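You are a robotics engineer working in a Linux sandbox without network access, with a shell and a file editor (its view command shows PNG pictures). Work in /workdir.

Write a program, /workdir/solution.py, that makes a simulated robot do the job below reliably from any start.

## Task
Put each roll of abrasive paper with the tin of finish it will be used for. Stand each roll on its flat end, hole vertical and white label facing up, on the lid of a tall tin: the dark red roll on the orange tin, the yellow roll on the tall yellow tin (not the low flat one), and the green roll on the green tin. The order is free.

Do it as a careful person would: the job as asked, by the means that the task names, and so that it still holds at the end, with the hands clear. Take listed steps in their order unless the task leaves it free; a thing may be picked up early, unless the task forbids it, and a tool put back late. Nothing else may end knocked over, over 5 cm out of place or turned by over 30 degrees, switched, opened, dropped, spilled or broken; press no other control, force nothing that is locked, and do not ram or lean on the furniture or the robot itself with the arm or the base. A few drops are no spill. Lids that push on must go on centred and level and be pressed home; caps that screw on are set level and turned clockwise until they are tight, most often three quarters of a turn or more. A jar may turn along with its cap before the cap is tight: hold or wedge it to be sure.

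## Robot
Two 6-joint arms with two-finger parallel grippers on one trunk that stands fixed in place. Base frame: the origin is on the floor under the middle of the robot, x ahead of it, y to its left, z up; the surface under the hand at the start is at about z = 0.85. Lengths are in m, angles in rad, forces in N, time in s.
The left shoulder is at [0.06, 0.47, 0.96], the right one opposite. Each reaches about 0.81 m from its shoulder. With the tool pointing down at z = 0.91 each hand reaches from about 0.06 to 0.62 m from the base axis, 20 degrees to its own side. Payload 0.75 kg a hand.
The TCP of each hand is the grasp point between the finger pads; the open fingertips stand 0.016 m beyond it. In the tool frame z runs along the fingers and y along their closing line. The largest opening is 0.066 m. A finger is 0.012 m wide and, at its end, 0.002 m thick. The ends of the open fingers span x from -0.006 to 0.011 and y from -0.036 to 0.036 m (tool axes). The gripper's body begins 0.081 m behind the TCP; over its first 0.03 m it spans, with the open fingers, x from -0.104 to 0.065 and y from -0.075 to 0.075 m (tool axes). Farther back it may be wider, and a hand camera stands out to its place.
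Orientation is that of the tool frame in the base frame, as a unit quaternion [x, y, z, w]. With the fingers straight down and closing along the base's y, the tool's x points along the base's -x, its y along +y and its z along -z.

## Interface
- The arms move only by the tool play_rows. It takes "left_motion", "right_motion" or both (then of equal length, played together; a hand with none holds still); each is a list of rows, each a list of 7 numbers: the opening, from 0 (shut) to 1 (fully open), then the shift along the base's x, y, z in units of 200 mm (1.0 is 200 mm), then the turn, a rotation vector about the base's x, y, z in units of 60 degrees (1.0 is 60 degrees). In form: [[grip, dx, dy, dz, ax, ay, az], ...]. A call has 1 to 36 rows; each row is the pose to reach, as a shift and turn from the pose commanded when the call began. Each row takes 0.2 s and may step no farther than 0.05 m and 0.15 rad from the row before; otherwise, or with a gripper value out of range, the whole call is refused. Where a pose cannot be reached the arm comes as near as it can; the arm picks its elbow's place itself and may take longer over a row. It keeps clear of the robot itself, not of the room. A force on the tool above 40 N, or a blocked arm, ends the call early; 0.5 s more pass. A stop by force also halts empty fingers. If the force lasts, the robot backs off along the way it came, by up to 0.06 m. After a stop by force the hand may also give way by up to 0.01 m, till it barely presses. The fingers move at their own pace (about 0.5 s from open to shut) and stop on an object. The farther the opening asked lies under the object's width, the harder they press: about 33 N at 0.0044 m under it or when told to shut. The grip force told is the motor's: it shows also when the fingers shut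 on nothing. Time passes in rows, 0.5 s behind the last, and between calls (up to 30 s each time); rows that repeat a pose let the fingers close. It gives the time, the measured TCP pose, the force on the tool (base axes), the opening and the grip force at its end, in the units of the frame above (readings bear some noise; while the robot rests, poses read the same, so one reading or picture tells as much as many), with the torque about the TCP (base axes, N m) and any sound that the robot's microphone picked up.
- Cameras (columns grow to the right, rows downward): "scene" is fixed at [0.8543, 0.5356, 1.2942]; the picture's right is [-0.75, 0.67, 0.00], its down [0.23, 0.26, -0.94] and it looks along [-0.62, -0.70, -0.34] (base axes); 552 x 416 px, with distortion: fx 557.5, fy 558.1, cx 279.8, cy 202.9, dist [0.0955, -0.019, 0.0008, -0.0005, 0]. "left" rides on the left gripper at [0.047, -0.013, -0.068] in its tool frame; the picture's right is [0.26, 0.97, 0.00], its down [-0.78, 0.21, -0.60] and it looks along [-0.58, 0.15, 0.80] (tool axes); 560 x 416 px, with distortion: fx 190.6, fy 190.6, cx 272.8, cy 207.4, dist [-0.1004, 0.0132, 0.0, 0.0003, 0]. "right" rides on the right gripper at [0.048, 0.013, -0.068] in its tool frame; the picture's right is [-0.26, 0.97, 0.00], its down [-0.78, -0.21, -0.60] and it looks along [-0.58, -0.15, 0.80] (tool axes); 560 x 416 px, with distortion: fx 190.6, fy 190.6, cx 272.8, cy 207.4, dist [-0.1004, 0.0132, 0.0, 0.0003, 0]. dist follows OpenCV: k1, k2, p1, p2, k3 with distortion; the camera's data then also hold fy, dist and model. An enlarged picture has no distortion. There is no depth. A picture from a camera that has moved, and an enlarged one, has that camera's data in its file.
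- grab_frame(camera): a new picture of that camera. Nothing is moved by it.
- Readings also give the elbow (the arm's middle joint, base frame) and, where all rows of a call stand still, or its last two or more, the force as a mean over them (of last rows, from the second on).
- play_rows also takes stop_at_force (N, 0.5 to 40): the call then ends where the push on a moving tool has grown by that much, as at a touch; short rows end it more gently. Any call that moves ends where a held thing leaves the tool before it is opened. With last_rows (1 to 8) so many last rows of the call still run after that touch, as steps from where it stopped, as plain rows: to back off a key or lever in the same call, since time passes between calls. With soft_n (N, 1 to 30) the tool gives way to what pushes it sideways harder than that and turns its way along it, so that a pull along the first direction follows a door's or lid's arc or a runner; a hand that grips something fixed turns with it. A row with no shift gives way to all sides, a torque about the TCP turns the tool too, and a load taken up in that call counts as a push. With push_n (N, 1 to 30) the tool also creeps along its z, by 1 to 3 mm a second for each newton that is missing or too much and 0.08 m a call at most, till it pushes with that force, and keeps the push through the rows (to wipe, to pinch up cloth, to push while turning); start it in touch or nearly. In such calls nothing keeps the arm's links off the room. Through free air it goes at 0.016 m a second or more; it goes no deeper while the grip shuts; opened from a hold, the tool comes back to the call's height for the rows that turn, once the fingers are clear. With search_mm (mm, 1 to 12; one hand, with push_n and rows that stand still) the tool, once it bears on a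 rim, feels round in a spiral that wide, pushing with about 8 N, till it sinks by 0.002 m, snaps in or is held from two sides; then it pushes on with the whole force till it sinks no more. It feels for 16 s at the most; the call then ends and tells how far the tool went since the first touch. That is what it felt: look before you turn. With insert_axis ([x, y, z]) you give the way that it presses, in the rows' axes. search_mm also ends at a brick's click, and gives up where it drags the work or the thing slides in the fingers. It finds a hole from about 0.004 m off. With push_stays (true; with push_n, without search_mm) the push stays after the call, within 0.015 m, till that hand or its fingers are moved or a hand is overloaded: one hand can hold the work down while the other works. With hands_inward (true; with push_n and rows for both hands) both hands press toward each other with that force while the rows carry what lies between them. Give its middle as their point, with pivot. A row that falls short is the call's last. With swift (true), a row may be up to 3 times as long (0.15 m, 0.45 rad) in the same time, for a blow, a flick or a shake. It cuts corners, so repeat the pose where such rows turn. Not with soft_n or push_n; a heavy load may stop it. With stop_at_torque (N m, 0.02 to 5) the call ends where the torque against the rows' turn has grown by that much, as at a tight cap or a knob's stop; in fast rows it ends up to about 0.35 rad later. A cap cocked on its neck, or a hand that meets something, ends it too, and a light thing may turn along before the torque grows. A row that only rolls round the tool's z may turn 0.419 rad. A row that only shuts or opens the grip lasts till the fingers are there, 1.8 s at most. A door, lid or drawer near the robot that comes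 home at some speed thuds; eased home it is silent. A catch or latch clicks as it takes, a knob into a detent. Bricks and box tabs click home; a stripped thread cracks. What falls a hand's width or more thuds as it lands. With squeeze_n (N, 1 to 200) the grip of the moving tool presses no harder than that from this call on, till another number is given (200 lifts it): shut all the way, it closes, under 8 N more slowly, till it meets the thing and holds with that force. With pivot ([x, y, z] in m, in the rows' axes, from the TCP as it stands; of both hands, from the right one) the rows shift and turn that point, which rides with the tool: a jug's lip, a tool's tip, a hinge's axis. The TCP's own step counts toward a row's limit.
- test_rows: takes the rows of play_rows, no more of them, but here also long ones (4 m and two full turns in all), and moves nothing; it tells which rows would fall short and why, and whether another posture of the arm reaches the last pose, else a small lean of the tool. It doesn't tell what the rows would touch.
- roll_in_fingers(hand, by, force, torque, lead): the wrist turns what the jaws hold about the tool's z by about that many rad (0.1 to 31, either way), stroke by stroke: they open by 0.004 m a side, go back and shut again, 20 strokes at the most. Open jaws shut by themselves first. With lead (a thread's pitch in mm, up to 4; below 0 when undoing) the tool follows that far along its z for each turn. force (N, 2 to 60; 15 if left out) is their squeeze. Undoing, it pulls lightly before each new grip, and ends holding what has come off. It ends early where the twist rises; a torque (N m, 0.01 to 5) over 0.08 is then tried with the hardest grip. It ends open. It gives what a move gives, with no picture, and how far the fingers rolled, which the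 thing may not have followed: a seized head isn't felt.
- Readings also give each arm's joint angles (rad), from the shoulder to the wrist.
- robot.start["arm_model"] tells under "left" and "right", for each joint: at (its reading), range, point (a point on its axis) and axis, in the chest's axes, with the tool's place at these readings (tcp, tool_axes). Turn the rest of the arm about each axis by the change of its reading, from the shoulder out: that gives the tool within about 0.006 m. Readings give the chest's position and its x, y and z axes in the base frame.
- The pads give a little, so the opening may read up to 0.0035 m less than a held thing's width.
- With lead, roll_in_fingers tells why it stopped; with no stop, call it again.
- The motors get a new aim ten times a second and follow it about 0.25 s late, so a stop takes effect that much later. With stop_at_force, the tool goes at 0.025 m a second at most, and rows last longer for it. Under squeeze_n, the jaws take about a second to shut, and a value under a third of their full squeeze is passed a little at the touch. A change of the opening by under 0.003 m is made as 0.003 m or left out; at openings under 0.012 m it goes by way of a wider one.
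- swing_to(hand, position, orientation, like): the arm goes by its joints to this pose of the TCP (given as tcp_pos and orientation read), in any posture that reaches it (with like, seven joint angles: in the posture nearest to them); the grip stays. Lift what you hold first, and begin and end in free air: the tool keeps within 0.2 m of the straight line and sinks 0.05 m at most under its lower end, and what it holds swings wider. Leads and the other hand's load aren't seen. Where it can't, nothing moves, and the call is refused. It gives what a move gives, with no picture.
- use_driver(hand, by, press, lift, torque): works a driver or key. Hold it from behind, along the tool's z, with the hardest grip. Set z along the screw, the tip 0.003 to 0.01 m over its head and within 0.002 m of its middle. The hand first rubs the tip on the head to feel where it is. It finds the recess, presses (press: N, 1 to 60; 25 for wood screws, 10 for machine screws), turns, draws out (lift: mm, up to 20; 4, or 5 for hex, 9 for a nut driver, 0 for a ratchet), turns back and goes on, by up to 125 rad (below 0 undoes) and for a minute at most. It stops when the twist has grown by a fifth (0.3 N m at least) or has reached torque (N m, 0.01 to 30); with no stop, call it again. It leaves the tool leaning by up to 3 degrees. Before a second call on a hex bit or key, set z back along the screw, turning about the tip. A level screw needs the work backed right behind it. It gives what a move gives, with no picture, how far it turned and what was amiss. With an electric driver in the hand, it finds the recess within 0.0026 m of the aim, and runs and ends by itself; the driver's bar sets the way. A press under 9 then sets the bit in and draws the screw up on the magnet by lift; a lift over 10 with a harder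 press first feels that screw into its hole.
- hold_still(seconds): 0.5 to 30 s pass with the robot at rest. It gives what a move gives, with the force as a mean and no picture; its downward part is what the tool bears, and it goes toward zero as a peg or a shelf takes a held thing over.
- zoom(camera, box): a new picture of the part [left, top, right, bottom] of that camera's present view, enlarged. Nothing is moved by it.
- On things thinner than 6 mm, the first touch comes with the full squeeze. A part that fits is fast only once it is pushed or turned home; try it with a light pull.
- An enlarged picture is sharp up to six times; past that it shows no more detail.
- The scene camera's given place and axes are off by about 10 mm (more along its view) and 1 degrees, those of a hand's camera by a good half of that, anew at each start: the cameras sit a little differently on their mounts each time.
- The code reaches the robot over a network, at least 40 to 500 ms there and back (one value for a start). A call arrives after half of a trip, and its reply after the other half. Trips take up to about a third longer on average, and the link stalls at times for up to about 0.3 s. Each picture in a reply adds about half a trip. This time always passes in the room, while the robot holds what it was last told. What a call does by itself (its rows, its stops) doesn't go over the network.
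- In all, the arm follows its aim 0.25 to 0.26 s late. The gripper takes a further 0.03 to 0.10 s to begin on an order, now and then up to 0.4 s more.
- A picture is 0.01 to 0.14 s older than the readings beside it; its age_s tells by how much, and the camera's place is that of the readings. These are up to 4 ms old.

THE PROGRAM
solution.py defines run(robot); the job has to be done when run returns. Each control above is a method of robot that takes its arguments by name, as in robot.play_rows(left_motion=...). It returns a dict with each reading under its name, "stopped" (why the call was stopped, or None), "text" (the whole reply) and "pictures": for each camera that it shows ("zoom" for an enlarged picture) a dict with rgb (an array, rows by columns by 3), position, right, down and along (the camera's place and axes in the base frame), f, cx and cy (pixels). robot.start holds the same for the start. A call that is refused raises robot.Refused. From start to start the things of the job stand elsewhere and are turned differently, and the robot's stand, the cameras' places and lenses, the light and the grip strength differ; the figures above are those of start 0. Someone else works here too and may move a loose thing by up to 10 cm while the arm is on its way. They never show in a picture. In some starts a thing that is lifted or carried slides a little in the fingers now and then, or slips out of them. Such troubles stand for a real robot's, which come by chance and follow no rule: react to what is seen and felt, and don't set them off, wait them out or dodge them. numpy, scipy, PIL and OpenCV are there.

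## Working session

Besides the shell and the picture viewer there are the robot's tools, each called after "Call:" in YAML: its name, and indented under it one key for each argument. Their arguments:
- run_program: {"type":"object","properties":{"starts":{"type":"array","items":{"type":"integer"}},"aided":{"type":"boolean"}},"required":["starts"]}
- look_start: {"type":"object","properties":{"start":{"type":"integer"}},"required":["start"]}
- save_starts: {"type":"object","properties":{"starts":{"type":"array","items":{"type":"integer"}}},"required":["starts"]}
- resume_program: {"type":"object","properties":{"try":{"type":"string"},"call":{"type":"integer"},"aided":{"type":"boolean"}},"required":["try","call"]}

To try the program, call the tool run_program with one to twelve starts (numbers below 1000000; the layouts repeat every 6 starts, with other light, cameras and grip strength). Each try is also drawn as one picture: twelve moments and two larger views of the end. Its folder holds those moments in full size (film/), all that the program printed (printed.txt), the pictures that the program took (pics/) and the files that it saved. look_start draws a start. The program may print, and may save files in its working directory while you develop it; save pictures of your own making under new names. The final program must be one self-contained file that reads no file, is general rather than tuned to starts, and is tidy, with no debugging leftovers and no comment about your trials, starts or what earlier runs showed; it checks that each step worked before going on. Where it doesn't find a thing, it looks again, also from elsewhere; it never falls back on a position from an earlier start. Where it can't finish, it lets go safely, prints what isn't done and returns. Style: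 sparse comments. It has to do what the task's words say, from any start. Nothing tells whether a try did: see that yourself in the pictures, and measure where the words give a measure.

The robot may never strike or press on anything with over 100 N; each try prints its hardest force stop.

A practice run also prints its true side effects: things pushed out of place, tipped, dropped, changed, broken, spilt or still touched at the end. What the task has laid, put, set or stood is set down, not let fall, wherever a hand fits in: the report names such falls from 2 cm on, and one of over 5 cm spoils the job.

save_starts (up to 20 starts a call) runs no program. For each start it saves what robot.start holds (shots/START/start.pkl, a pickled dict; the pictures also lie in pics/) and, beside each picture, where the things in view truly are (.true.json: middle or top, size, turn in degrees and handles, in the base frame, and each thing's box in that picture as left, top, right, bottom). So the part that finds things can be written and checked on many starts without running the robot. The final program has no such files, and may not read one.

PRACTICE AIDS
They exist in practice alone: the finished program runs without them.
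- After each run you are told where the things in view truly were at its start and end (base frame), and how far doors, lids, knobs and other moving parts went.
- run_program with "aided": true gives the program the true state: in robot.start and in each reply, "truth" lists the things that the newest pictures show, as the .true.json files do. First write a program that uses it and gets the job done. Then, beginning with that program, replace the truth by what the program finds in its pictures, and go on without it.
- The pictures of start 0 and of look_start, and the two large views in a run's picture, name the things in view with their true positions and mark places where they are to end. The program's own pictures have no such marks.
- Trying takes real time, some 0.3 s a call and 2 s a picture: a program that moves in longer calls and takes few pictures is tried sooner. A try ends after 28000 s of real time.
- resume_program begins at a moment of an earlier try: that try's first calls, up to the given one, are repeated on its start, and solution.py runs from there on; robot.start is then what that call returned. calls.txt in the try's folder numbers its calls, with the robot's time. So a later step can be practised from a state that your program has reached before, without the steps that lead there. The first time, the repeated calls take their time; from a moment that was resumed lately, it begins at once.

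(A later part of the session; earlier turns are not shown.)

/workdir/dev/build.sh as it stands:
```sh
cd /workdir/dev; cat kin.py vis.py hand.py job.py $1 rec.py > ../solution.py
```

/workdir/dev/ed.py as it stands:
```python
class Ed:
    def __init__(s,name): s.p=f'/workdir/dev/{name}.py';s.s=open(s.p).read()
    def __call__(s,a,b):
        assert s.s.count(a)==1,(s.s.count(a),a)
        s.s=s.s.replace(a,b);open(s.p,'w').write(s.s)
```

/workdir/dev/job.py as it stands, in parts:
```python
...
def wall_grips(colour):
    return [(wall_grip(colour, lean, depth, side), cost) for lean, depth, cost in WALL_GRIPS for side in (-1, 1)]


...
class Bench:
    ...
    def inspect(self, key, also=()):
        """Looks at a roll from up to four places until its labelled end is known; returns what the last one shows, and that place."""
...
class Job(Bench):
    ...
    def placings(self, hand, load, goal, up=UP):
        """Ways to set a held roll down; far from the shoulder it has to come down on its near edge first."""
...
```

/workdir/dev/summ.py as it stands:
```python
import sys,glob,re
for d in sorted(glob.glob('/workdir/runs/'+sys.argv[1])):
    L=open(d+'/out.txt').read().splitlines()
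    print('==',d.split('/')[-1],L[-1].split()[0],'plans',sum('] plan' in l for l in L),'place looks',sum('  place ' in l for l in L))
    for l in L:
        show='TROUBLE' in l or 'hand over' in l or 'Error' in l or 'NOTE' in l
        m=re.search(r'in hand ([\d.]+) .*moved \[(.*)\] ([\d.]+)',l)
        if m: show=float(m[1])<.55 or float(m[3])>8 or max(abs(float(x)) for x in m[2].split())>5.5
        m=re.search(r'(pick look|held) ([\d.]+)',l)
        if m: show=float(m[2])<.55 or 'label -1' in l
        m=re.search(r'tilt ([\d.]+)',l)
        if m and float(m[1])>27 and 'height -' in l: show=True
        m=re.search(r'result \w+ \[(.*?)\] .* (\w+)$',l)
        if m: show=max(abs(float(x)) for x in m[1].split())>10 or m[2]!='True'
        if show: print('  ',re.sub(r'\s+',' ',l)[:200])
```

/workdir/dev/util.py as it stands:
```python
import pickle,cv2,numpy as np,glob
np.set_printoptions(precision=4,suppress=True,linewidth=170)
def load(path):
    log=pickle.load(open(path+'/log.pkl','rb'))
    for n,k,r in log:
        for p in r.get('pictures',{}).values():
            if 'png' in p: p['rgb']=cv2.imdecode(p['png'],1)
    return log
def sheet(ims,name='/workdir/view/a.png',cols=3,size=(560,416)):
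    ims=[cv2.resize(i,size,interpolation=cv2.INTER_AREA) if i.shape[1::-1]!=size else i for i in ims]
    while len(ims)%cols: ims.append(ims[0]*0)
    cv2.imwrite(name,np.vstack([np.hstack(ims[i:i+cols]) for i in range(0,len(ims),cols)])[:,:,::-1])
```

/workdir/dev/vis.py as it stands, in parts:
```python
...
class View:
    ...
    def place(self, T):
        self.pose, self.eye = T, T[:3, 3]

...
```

```bash
cd /workdir; python3 dev/summ.py '017*'; sed -E 's/  +/ /g' runs/017_start25/out.txt | cut -c1-170
```

```text
== 017_start24 [99] plans 3 place looks 9
== 017_start25 [138] plans 4 place looks 13
   [99] result red [18.4 6.7 0. ] -43 [0.04 0.03 1. ] True
   [101] result red [16.2 7.8 0. ] -42 [0.03 0.03 1. ] True
   [101] TROUBLE check ('red',) it does not stand as it should
== 017_start26 [99] plans 3 place looks 9
   [21] in hand 0.81 width 0.0246 moved [3. 0.3 5.7] 14.0
== 017_start27 [99] plans 3 place looks 9
== 017_start28 [101] plans 3 place looks 9
== 017_start29 [99] plans 3 place looks 9
== 017_start30 [98] plans 3 place looks 9
== 017_start31 [95] plans 3 place looks 9
== 017_start32 [101] plans 3 place looks 9
== 017_start33 [95] plans 3 place looks 9
   [30] place height -3.0 miss 1.6 landed True tilt 30.1 [ 0.65 0.68 0.95 -0.25 0.61 -2.61]
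== 017_start34 [98] plans 3 place looks 9
== 017_start35 [99] plans 3 place looks 9
[3] find ('tin', 'green') 0.76 [0.572 0.066 0.907] [0.02 0.02 1. ]
[3] find ('tin', 'red') 0.77 [ 0.547 -0.135 0.912] [0.01 0.03 1. ]
[3] find ('tin', 'yellow') 0.81 [0.548 0.278 0.9 ] [0.06 0.04 1. ]
[3] find ('roll', 'red') 0.5 [ 0.43 -0.195 0.91 ] [0.96 0.19 0.19]
[3] find ('roll', 'yellow') 0.87 [0.389 0.229 0.899] [-0.73 0.11 0.68]
[3] find ('roll', 'green') 0.96 [ 0.391 -0.001 0.904] [0.03 0.81 0.59]
[6] find ('tin', 'green') 0.83 [0.574 0.081 0.913] [ 0.02 -0.04 1. ]
[6] find ('tin', 'red') 0.74 [ 0.551 -0.12 0.889] [-0.1 -0.07 0.99]
[6] find ('tin', 'yellow') 0.84 [0.549 0.292 0.92 ] [ 0.02 -0.04 1. ]
[6] find ('roll', 'red') 0.95 [ 0.395 -0.139 0.901] [ 0.01 -0.81 0.59]
[6] find ('roll', 'yellow') 0.34 [0.539 0.271 0.901] [0.02 0.02 1. ]
[6] find ('roll', 'green') 0.82 [0.395 0.011 0.905] [0.01 0.78 0.62]
[6] plan green left cost 1.03 load [-0.008 0.036 0.019] [ 0.52 0. -0.85] [ 0.91 0.25 1.59 0.12 0.88 -0.99] [] 0.94
[9] pick look 0.94 [0.3995 0.0022 0.9034] [0. 0.808 0.589] label 1.0
[10] at [ 0.7 -0.5 -35.3]
[11] pick look 0.87 [0.4006 0.0032 0.9034] [-0.002 0.813 0.582] label 1.0
[12] at [ 0.8 -0.2 -12.8]
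[13] pick look 0.87 [0.401 0.0033 0.9034] [-0.005 0.815 0.58 ] label 1.0
[14] at [ 1.3 0.3 -0.6]
[15] width 0.026
[17] in hand 0.75 width 0.026 moved [2.3 0.8 0.2] 1.0
[17] deliver 0.41 0.44
[19] in hand 0.81 width 0.0258 moved [-0.4 1. 2.1] 1.7
[21] find ('tin', 'green') 0.82 [0.583 0.076 0.918] [ 0.01 -0.04 1. ]
[21] find ('tin', 'red') 0.8 [ 0.56 -0.123 0.895] [ 0.05 -0.03 1. ]
[21] find ('tin', 'yellow') 0.42 [0.561 0.295 0.92 ] [ 0.02 -0.01 1. ]
[21] held 0.94 [ 6.4 -1.8 11.7] [-0.111 0.02 0.994] [-0.089 0.084 0.992]
[21] raw height 38.7 None
[21] place height 38.7 miss 46.3 landed False tilt 9.5 [ 0.78 0.48 1.05 -0.42 1.1 -2.29]
[25] in hand 0.81 width 0.0258 moved [ 0. -0.2 -0.2] 0.3
[26] find ('tin', 'green') 0.78 [0.583 0.076 0.918] [ 0.01 -0.04 1. ]
[26] find ('tin', 'red') 0.78 [ 0.56 -0.123 0.897] [ 0.05 -0.03 1. ]
[26] find ('tin', 'yellow') 0.73 [0.56 0.293 0.917] [0.04 0.03 1. ]
[26] held 0.94 [ 6.4 -2.4 10. ] [-0.101 0.043 0.994] [-0.085 0.105 0.991]
[26] raw height 6.7 None
[26] place height 6.7 miss 0.8 landed False tilt 8.9 [ 0.71 0.61 0.94 -0.37 1.05 -2.35]
[28] in hand 0.83 width 0.0258 moved [ 0.1 -0.3 -0.6] 0.3
[29] find ('tin', 'green') 0.77 [0.583 0.076 0.918] [ 0.01 -0.04 1. ]
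[29] find ('tin', 'red') 0.78 [ 0.56 -0.123 0.896] [ 0.05 -0.03 1. ]
[29] find ('tin', 'yellow') 0.63 [0.563 0.314 0.909] [0.05 0.01 1. ]
[29] held 0.93 [ 6.5 -2.2 9.1] [-0.11 0.052 0.993] [-0.091 0.11 0.99 ]
[29] raw height -1.8 -0.009
[29] place height -1.8 miss 1.4 landed True tilt 9.5 [ 0.71 0.6 1. -0.38 1. -2.33]
[35] find ('tin', 'green') 0.78 [0.581 0.076 0.916] [ 0.02 -0.05 1. ]
[35] find ('tin', 'red') 0.54 [ 0.556 -0.125 0.903] [ 0.04 -0.04 1. ]
[35] find ('tin', 'yellow') 0.71 [0.559 0.287 0.922] [ 0.02 -0.02 1. ]
[35] find ('roll', 'green') 0.86 [0.583 0.069 0.994] [ 0.02 -0.04 1. ]
[35] result green [-0.2 -3. 0. ] -1 [-0.01 0. 1. ] True
[35] plan red right cost 0.54 load [-0.008 -0.036 0.019] [ 0.52 0. -0.85] [ 0.63 -0.01 1.84 0.27 1.08 -1.16] [] 0.97
[38] pick look 0.93 [ 0.3998 -0.1417 0.9039] [-0.016 -0.811 0.585] label 1.0
[39] at [ 0.2 1. -35.4]
[40] pick look 0.91 [ 0.4008 -0.1434 0.9034] [-0.023 -0.814 0.581] label 1.0
[41] at [ -0.1 -0.5 -13.2]
[42] pick look 0.92 [ 0.4011 -0.144 0.9037] [-0.024 -0.817 0.576] label 1.0
[43] at [-0.1 0. -1.7]
[44] width 0.025
[46] in hand 0.95 width 0.025 moved [ 2.3 -0.3 0.4] 1.3
[46] deliver 0.0 0.0
[48] in hand 0.91 width 0.025 moved [ 0. -0.2 0.2] 0.4
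[50] find ('tin', 'green') 0.81 [0.58 0.074 0.906] [0.03 0.02 1. ]
[50] find ('tin', 'red') 0.78 [ 0.56 -0.128 0.916] [-0.01 0.04 1. ]
[50] find ('tin', 'yellow') 0.0 [0. 0. 0.] [0. 0. 1.]
[50] held 0.95 [4.3 1.6 8.2] [-0.029 0.077 0.997] [0.018 0.006 1. ]
[50] raw height 43.8 None
[50] place height 43.8 miss 24.0 landed False tilt 0.0 [ 0.77 0.54 0.92 -0.5 1.43 -2.06]
[54] in hand 0.96 width 0.025 moved [0.1 0.2 0. ] 0.3
[55] find ('tin', 'green') 0.81 [0.581 0.075 0.908] [0.02 0.02 1. ]
[55] find ('tin', 'red') 0.73 [ 0.56 -0.128 0.915] [-0. 0.03 1. ]
[55] find ('tin', 'yellow') 0.0 [0. 0. 0.] [0. 0. 1.]
[55] held 0.93 [4.8 1.1 7.7] [0.016 0.031 0.999] [ 0.058 -0.038 0.998]
[55] raw height 9.9 None
[55] place height 9.9 miss 1.6 landed False tilt 0.6 [ 0.71 0.57 0.97 -0.42 1.32 -2.11]
[57] in hand 0.94 width 0.025 moved [ 0.1 -0. 0. ] 0.2
[58] find ('tin', 'green') 0.8 [0.581 0.074 0.91 ] [0.01 0.02 1. ]
[58] find ('tin', 'red') 0.78 [ 0.56 -0.128 0.915] [-0. 0.03 1. ]
[58] find ('tin', 'yellow') 0.0 [0. 0. 0.] [0. 0. 1.]
[58] held 0.74 [4.7 0.9 6.6] [0.005 0.024 1. ] [ 0.046 -0.046 0.998]
[58] raw height -0.7 -0.009
[58] place height -0.7 miss 2.0 landed True tilt 0.1 [ 0.71 0.56 1.03 -0.43 1.26 -2.09]
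[64] find ('tin', 'green') 0.86 [0.58 0.074 0.906] [0.02 0.02 1. ]
[64] find ('tin', 'red') 0.71 [ 0.558 -0.128 0.915] [-0. 0.04 1. ]
[64] find ('tin', 'yellow') 0.0 [0. 0. 0.] [0. 0. 1.]
[64] find ('roll', 'red') 0.84 [ 0.557 -0.124 0.991] [0.01 0.03 1. ]
[64] result red [-2. 2.4 0. ] 1 [-0. -0. 1.] True
[64] plan yellow left cost 0.18 load [-0.004 -0.036 0.016] [ 0.3 0. -0.96] [ 0.85 -0.17 2.13 -0.6 0.91 0.66] [] 0.94
[66] pick look 0.93 [0.392 0.2342 0.8979] [-0.749 0.095 0.656] label 1.0
[67] at [ 0.2 -0.2 -36.2]
[68] pick look 0.87 [0.3935 0.2349 0.8982] [-0.751 0.104 0.653] label 1.0
[69] at [ 0.7 0.2 -13.2]
[70] pick look 0.82 [0.3944 0.2351 0.8982] [-0.749 0.105 0.654] label 1.0
[71] at [-0.5 -0.7 -0.7]
[72] width 0.0244
[74] in hand 0.97 width 0.0244 moved [ 2.8 -0.4 0. ] 0.3
[74] deliver 0.0 0.0
[76] in hand 0.96 width 0.0244 moved [0.1 0. 0.1] 0.7
[79] find ('tin', 'green') 0.0 [0. 0. 0.] [0. 0. 1.]
[79] find ('tin', 'red') 0.0 [0. 0. 0.] [0. 0. 1.]
[79] find ('tin', 'yellow') 0.85 [0.552 0.285 0.914] [ 0.02 -0.05 1. ]
[79] held 0.63 [11.8 5.7 -5. ] [0.042 0.052 0.998] [-0.004 0.004 1. ]
[79] raw height 39.7 None
[79] place height 39.7 miss 31.1 landed False tilt 0.0 [0.23 0.49 0.92 0.3 1.7 1.73]
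[82] in hand 0.95 width 0.0244 moved [0.1 0. 0.1] 0.3
[83] find ('tin', 'green') 0.0 [0. 0. 0.] [0. 0. 1.]
[83] find ('tin', 'red') 0.0 [0. 0. 0.] [0. 0. 1.]
[83] find ('tin', 'yellow') 0.83 [0.553 0.285 0.913] [ 0.02 -0.05 1. ]
[83] held 0.92 [ 2.9 -3.2 1.9] [-0.019 -0.116 0.993] [-0.034 -0.081 0.996]
[83] raw height 12.1 None
[83] place height 12.1 miss 11.2 landed False tilt 5.2 [0.31 0.4 1.16 0.2 1.53 1.73]
[86] in hand 0.94 width 0.0244 moved [0. 0. 0.] 0.1
[87] find ('tin', 'green') 0.0 [0. 0. 0.] [0. 0. 1.]
[87] find ('tin', 'red') 0.0 [0. 0. 0.] [0. 0. 1.]
[87] find ('tin', 'yellow') 0.84 [0.552 0.285 0.913] [ 0.01 -0.05 1. ]
[87] held 0.94 [ 3.1 -2.5 1.6] [-0.018 -0.121 0.992] [-0.033 -0.078 0.996]
[87] raw height 9.5 None
[87] place height 9.5 miss 0.5 landed False tilt 5.3 [0.29 0.43 1.13 0.2 1.54 1.71]
[89] in hand 0.95 width 0.0241 moved [ 0.3 -0.1 0.9] 4.6
[90] find ('tin', 'green') 0.0 [0. 0. 0.] [0. 0. 1.]
[90] find ('tin', 'red') 0.0 [0. 0. 0.] [0. 0. 1.]
[90] find ('tin', 'yellow') 0.84 [0.553 0.286 0.912] [ 0.02 -0.05 1. ]
[90] held 0.93 [ 2.8 -1.5 1.2] [-0.003 -0.035 0.999] [-0.021 0. 1. ]
[90] raw height -1.2 -0.009
[90] place height -1.2 miss 1.0 landed True tilt 1.1 [0.29 0.41 1.2 0.21 1.48 1.7 ]
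[95] find ('tin', 'green') 0.82 [0.58 0.07 0.915] [-0.01 0.04 1. ]
[95] find ('tin', 'red') 0.0 [0. 0. 0.] [0. 0. 1.]
[95] find ('tin', 'yellow') 0.75 [0.554 0.283 0.912] [-0.01 0.03 1. ]
[95] find ('roll', 'yellow') 0.86 [0.553 0.283 0.988] [-0. 0.02 1. ]
[95] result yellow [-0.6 -0.9 0. ] 1 [0. 0. 1.] True
[97] find ('tin', 'green') 0.76 [0.575 0.079 0.907] [ 0.02 -0.03 1. ]
[97] find ('tin', 'red') 0.47 [ 0.547 -0.123 0.916] [-0. -0.03 1. ]
[97] find ('tin', 'yellow') 0.85 [0.55 0.288 0.912] [0.04 0.01 1. ]
[97] find ('roll', 'green') 0.84 [0.576 0.073 0.985] [ 0.02 -0.03 1. ]
[97] result green [ 0.5 -5.5 0. ] -1 [ 0.01 -0.03 1. ] True
[99] find ('tin', 'green') 0.86 [0.577 0.073 0.907] [ 0.01 -0.04 1. ]
[99] find ('tin', 'red') 0.88 [ 0.563 -0.131 0.865] [-0.12 0.03 0.99]
[99] find ('tin', 'yellow') 0.71 [0.554 0.284 0.902] [ 0.01 -0.03 1. ]
[99] find ('roll', 'red') 0.92 [ 0.554 -0.127 0.978] [ 0.02 -0.02 1. ]
[99] result red [18.4 6.7 0. ] -43 [0.04 0.03 1. ] True
[101] find ('tin', 'green') 0.82 [0.577 0.075 0.906] [ 0.02 -0.04 1. ]
[101] find ('tin', 'red') 0.84 [ 0.563 -0.13 0.866] [-0.12 0.01 0.99]
[101] find ('tin', 'yellow') 0.82 [0.552 0.281 0.907] [0.06 0.08 0.99]
[101] find ('roll', 'red') 0.91 [ 0.553 -0.126 0.978] [ 0.02 -0.02 1. ]
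[101] result red [16.2 7.8 0. ] -42 [0.03 0.03 1. ] True
[101] TROUBLE check ('red',) it does not stand as it should
[102] find ('tin', 'green') 0.85 [0.58 0.069 0.914] [-0.01 0.03 1. ]
[102] find ('tin', 'red') 0.0 [0. 0. 0.] [0. 0. 1.]
[102] find ('tin', 'yellow') 0.73 [0.554 0.282 0.911] [-0.01 0.03 1. ]
[102] find ('roll', 'yellow') 0.86 [0.553 0.283 0.988] [-0. 0.02 1. ]
[102] result yellow [-0.4 -0.9 0. ] 0 [0. 0. 1.] True
[102] plan red right cost 0.86 load [-0.008 0.036 0.019] [ 0.52 0. -0.85] [0.53 0.36 1.06 0.26 1.28 2.61] [] 0.97
[106] pick look 0.92 [ 0.5534 -0.1225 0.9882] [ 0.026 -0.017 1. ] label 1.0
[107] at [ -1.4 1. -32.8]
[108] pick look 0.93 [ 0.5546 -0.1246 0.9876] [ 0.029 -0.001 1. ] label None
[109] at [ -1.5 0.9 -11. ]
[110] pick look 0.93 [ 0.555 -0.1251 0.9871] [0.02 0. 1. ] label None
[113] at [ 1.8 0.1 -2.2]
[114] width 0.0244
[116] in hand 0.95 width 0.0244 moved [2.3 0.2 5.2] 2.1
[116] deliver 0.0 0.0
[118] in hand 0.95 width 0.0244 moved [-0.2 0.1 -0.1] 0.0
[120] find ('tin', 'green') 0.79 [0.579 0.075 0.904] [0.04 0.02 1. ]
[120] find ('tin', 'red') 0.78 [ 0.557 -0.126 0.911] [0. 0.02 1. ]
[120] find ('tin', 'yellow') 0.32 [0.537 0.268 0.869] [-0.04 0. 1. ]
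[120] held 0.94 [2.5 2. 0.9] [-0.023 0.042 0.999] [0.008 0.009 1. ]
[120] raw height 41.5 None
[120] place height 41.5 miss 49.4 landed False tilt 0.0 [0.48 0.34 1.22 0.34 1.15 2.37]
[123] in hand 0.96 width 0.0244 moved [-0.1 -0. 0. ] 0.1
[124] find ('tin', 'green') 0.78 [0.579 0.075 0.904] [0.03 0.02 1. ]
[124] find ('tin', 'red') 0.77 [ 0.557 -0.126 0.911] [0. 0.03 1. ]
[124] find ('tin', 'yellow') 0.31 [0.537 0.268 0.865] [-0.05 0.01 1. ]
[124] held 0.94 [ 1.9 2.9 -0.1] [0.011 0.027 1. ] [ 0.047 -0.008 0.999]
[124] raw height 11.5 None
[124] place height 11.5 miss 2.6 landed False tilt 0.3 [0.56 0.49 1.09 0.32 1.13 2.49]
[126] in hand 0.97 width 0.0244 moved [ 0.1 0. -0. ] 0.3
[127] find ('tin', 'green') 0.78 [0.579 0.075 0.905] [0.03 0.02 1. ]
[127] find ('tin', 'red') 0.76 [ 0.557 -0.126 0.911] [0. 0.03 1. ]
[127] find ('tin', 'yellow') 0.32 [0.537 0.268 0.867] [-0.03 -0. 1. ]
[127] held 0.8 [-4.6 5.9 4.2] [0.017 0.022 1. ] [ 0.035 -0.017 0.999]
[127] raw height -1.8 -0.009
[127] place height -1.8 miss 1.6 landed True tilt 0.2 [0.56 0.48 1.15 0.34 1.07 2.46]
[132] find ('tin', 'green') 0.8 [0.578 0.074 0.906] [0.02 0.02 1. ]
[132] find ('tin', 'red') 0.72 [ 0.555 -0.127 0.913] [0. 0.03 1. ]
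[132] find ('tin', 'yellow') 0.39 [0.533 0.262 0.925] [-0. -0. 1.]
[132] find ('roll', 'red') 0.85 [ 0.554 -0.123 0.988] [0.01 0.02 1. ]
[132] result red [-2.3 2.6 0. ] 2 [ 0. -0.01 1. ] True
[134] find ('tin', 'green') 0.83 [0.577 0.075 0.911] [0. 0.02 1. ]
[134] find ('tin', 'red') 0.64 [ 0.561 -0.133 0.907] [0.01 0.02 1. ]
[134] find ('tin', 'yellow') 0.86 [0.55 0.285 0.91 ] [0.01 0. 1. ]
[134] find ('roll', 'green') 0.92 [0.579 0.073 0.986] [0.01 0.02 1. ]
[134] result green [-0.1 -1.6 0. ] 2 [0.01 0.01 1. ] True
[136] find ('tin', 'green') 0.73 [0.578 0.074 0.904] [0.03 0.02 1. ]
[136] find ('tin', 'red') 0.73 [ 0.555 -0.127 0.912] [0. 0.02 1. ]
[136] find ('tin', 'yellow') 0.43 [0.532 0.261 0.928] [-0.01 -0. 1. ]
[136] find ('roll', 'red') 0.86 [ 0.554 -0.123 0.988] [0.01 0.02 1. ]
[136] result red [-2.8 2.2 0. ] 1 [-0. -0.01 1. ] True
[138] find ('tin', 'green') 0.0 [0. 0. 0.] [0. 0. 1.]
[138] find ('tin', 'red') 0.0 [0. 0. 0.] [0. 0. 1.]
[138] find ('tin', 'yellow') 0.82 [0.546 0.284 0.905] [0.02 0.01 1. ]
[138] find ('roll', 'yellow') 0.93 [0.548 0.285 0.98 ] [0.03 0.02 1. ]
[138] result yellow [-0.4 -0.4 0. ] 2 [0.01 0.01 1. ] True
```

View /workdir/runs/017_start25/film.png

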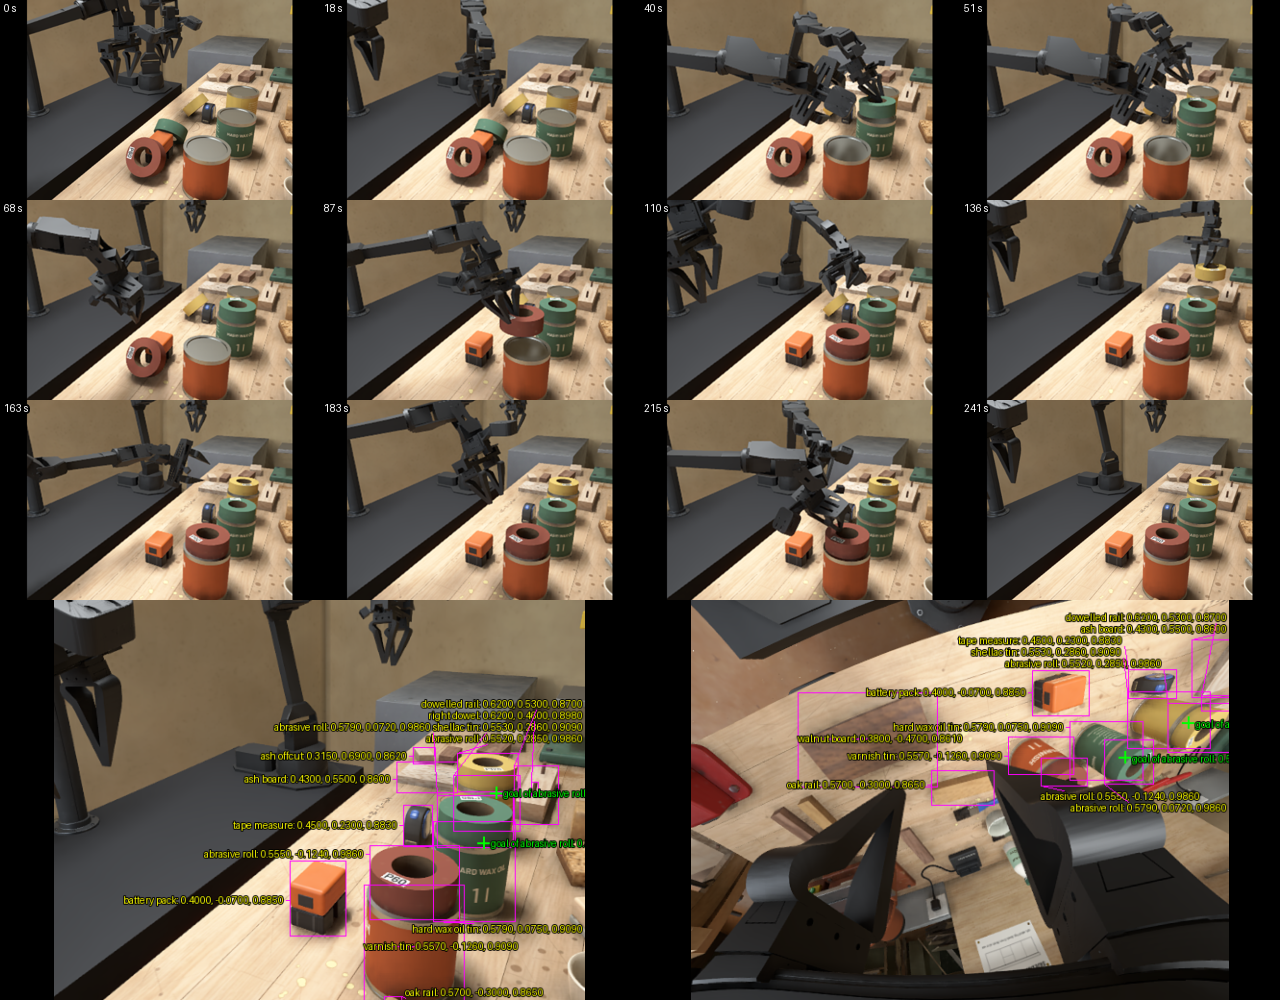

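```bash
cd /workdir; cat dev/show.py dev/devlib.py dev/replay.py; python3 dev/show.py '017_start25' 99 101
```

```text
import sys,os;sys.path.insert(0,'/workdir/dev')
from util import *
if os.path.exists('/workdir/view/a.png'): os.remove('/workdir/view/a.png')
log=load(glob.glob('/workdir/runs/'+sys.argv[1])[0])
want=[int(a) for a in sys.argv[2:]]
ims=[]
for i,(n,k,r) in enumerate(log):
    for c,p in r.get('pictures',{}).items():
        if (i in want) or (not want and i):
            im=p['rgb'].copy();cv2.putText(im,f'{i} {c}',(5,18),0,.6,(255,0,255),2);ims.append(im)
sheet(ims[:12],cols=3 if len(ims)>4 else 2)
import sys
sys.path.insert(0,'/workdir/dev')
from util import *
def note(*a): print(*a)
for _f in ('kin','vis','hand','job'): exec(open(f'/workdir/dev/{_f}.py').read())
def draw(im,view,t,col=(0,255,255),sc=1):
    p,n,v=outline(t.kind,t.centre,t.axis,view.eye,96)
    for u in view.project(p[v]): cv2.circle(im,(int((u[0]+.5)*sc*16-8),int((u[1]+.5)*sc*16-8)),10,col,-1,cv2.LINE_AA,4)
    u=view.project(t.centre)*sc;cv2.putText(im,f'{t.score:.2f}',(int(u[0])-12,int(u[1])+4),0,.4,(255,255,255))
TIN_NAMES={'varnish tin':'red','shellac tin':'yellow','hard wax oil tin':'green'}
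def layout(s):
    import json
    out={};rolls={}
    for c in('scene','left','right'):
      for k in (0,6,12):
        for t in json.load(open(f'/workdir/shots/{s%6+k}/pics/000_{c}.true.json'))['things']:
            if t['name'] in TIN_NAMES: out['tin',TIN_NAMES[t['name']]]=Thing('tin',TIN_NAMES[t['name']],np.array(t['centre']),UP)
            if t['name']=='abrasive roll': rolls[t['centre'][1]]=t
    for col,y,n in zip(('red','green','yellow'),sorted(rolls),([0,-.7986,.6018],[0,.7986,.6018],[-.7547,0,.656])):
        out['roll',col]=Thing('roll',col,np.array(rolls[y]['centre']),unit(np.array(n)))
    return out
import types
def views(run):
    """yields (index, hand, view) replaying the hands' readings"""
    log=load(glob.glob('/workdir/runs/'+run)[0]);rb=types.SimpleNamespace(start=log[0][2]);H={n:Hand(rb,n) for n in('left','right')}
    for i,(n,k,r) in enumerate(log):
        if i and 'left_width' in r:
            for h in H.values(): h.read(r)
        if n=='grab_frame' and k['camera'] in H:
            h=H[k['camera']];v=h.view(r['pictures'][k['camera']]);v.raw=r['pictures'][k['camera']]['rgb'];v.truth=r.get('truth');yield i,h,v
def crop(v,things,size=150,sc=3):
    im=cv2.resize(v.raw,None,fx=sc,fy=sc,interpolation=cv2.INTER_CUBIC)
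    for t in things: draw(im,v,t,sc=sc)
    u=np.mean([v.project(t.centre) for t in things],0)
    return cv2.getRectSubPix(im,(size*sc,size*sc),tuple(map(float,u*sc)))
from devlib import *
import devlib
class Replay:
    class Refused(Exception): pass
    def __init__(s,run):
        s.log=load(glob.glob('/workdir/runs/'+run)[0]);s.start=s.log[0][2];s.i=0
    def __getattr__(s,name):
        def call(**k):
            s.i+=1
            if s.i>=len(s.log) or s.log[s.i][0]!=name: raise StopIteration(f'diverged at {s.i}')
            return s.log[s.i][2]
        return call
def quiet(): devlib.note=lambda *a:None
```

View /workdir/view/a.png

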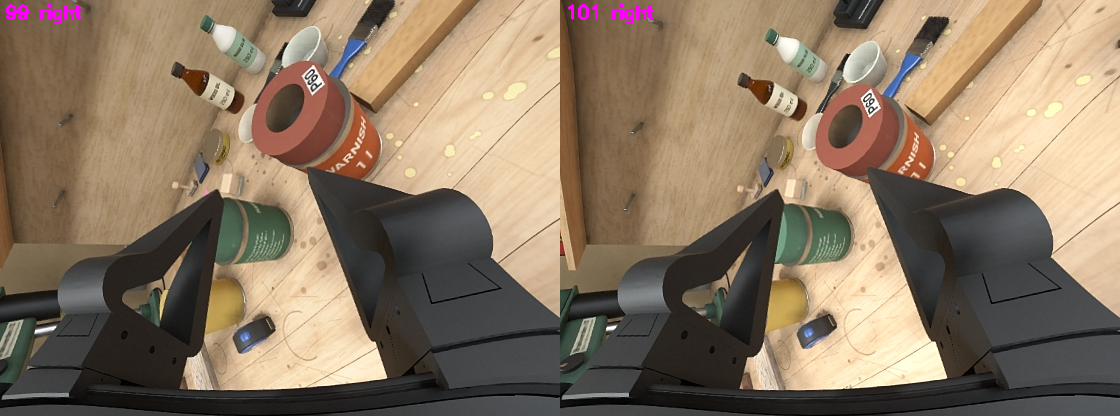

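```bash
cd /workdir; python3 - <<'E'
import sys; sys.path.insert(0,'/workdir/dev')
from ed import Ed
j=Ed('job')
j('''    def inspect(self, key, also=()):
        """Looks at a roll from up to four places until its labelled end is known; returns what the last one shows, and that place."""
        eyes, seen = [], {}
        for attempt in range(4):''','''    def inspect(self, key, also=(), avoid=()):
        """Looks at a roll from up to four places until its labelled end is known; returns what the last one shows, and that place."""
        eyes, seen = list(avoid), {}
        for attempt in range(4):''')
j('''        self.things[roll_key].labelled = False
        for _ in range(2):
            seen, eye = self.inspect(roll_key, [tin_key])
''','''        self.things[roll_key].labelled, eyes = False, []
        for _ in range(3):
            seen, eye = self.inspect(roll_key, [tin_key], eyes)
            eyes.append(eye)
''')
E
cat > /tmp/reach.py <<'E'
import sys; sys.path.insert(0,'/workdir/dev')
from devlib import *
import devlib
devlib.note=lambda *a:None
log=load('/workdir/runs/017_start27');rb=types.SimpleNamespace(start=log[0][2])
J=Job(rb)
for y in (-0.08,-0.04,0,0.04,0.08,0.12):
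    row=[]
    for x in (0.58,0.60,0.62,0.64,0.66,0.68,0.70):
        goal=np.array([x,y,0.986]);best=(np.inf,0)
        for h in J.hands:
            for ld,e in wall_grips('green'):
                T,q,c=J.placings(h,ld,goal)
                if c.min()+e<best[0]: best=(c.min()+e,np.degrees(c.argmin()//72*0.055))
        row.append('%4.1f/%2.0f'%best)
    print(y,row)
E
python3 /tmp/reach.py
```

```text
-0.08 [' 0.8/ 6', ' 1.0/ 9', ' 1.4/13', ' 1.7/19', ' 2.0/22', ' 2.7/25', ' 3.9/28']
-0.04 [' 1.2/13', ' 1.5/16', ' 1.9/22', ' 2.1/25', ' 3.0/28', ' 4.1/32', ' 5.5/35']
0 [' 1.7/19', ' 2.1/22', ' 2.6/25', ' 3.6/28', ' 4.8/35', ' 6.0/38', ' inf/ 0']
0.04 [' 1.2/13', ' 1.5/16', ' 1.9/22', ' 2.1/25', ' 3.0/28', ' 4.1/32', ' 5.5/35']
0.08 [' 0.8/ 6', ' 1.0/ 9', ' 1.4/13', ' 1.7/19', ' 2.0/22', ' 2.7/25', ' 3.9/28']
0.12 [' 0.3/ 0', ' 0.6/ 3', ' 1.0/ 9', ' 1.2/13', ' 1.7/19', ' 1.9/22', ' 2.5/25']
```

```bash
cd /workdir; sh dev/build.sh; python3 -m py_compile solution.py && echo ok
```

```text
ok
```

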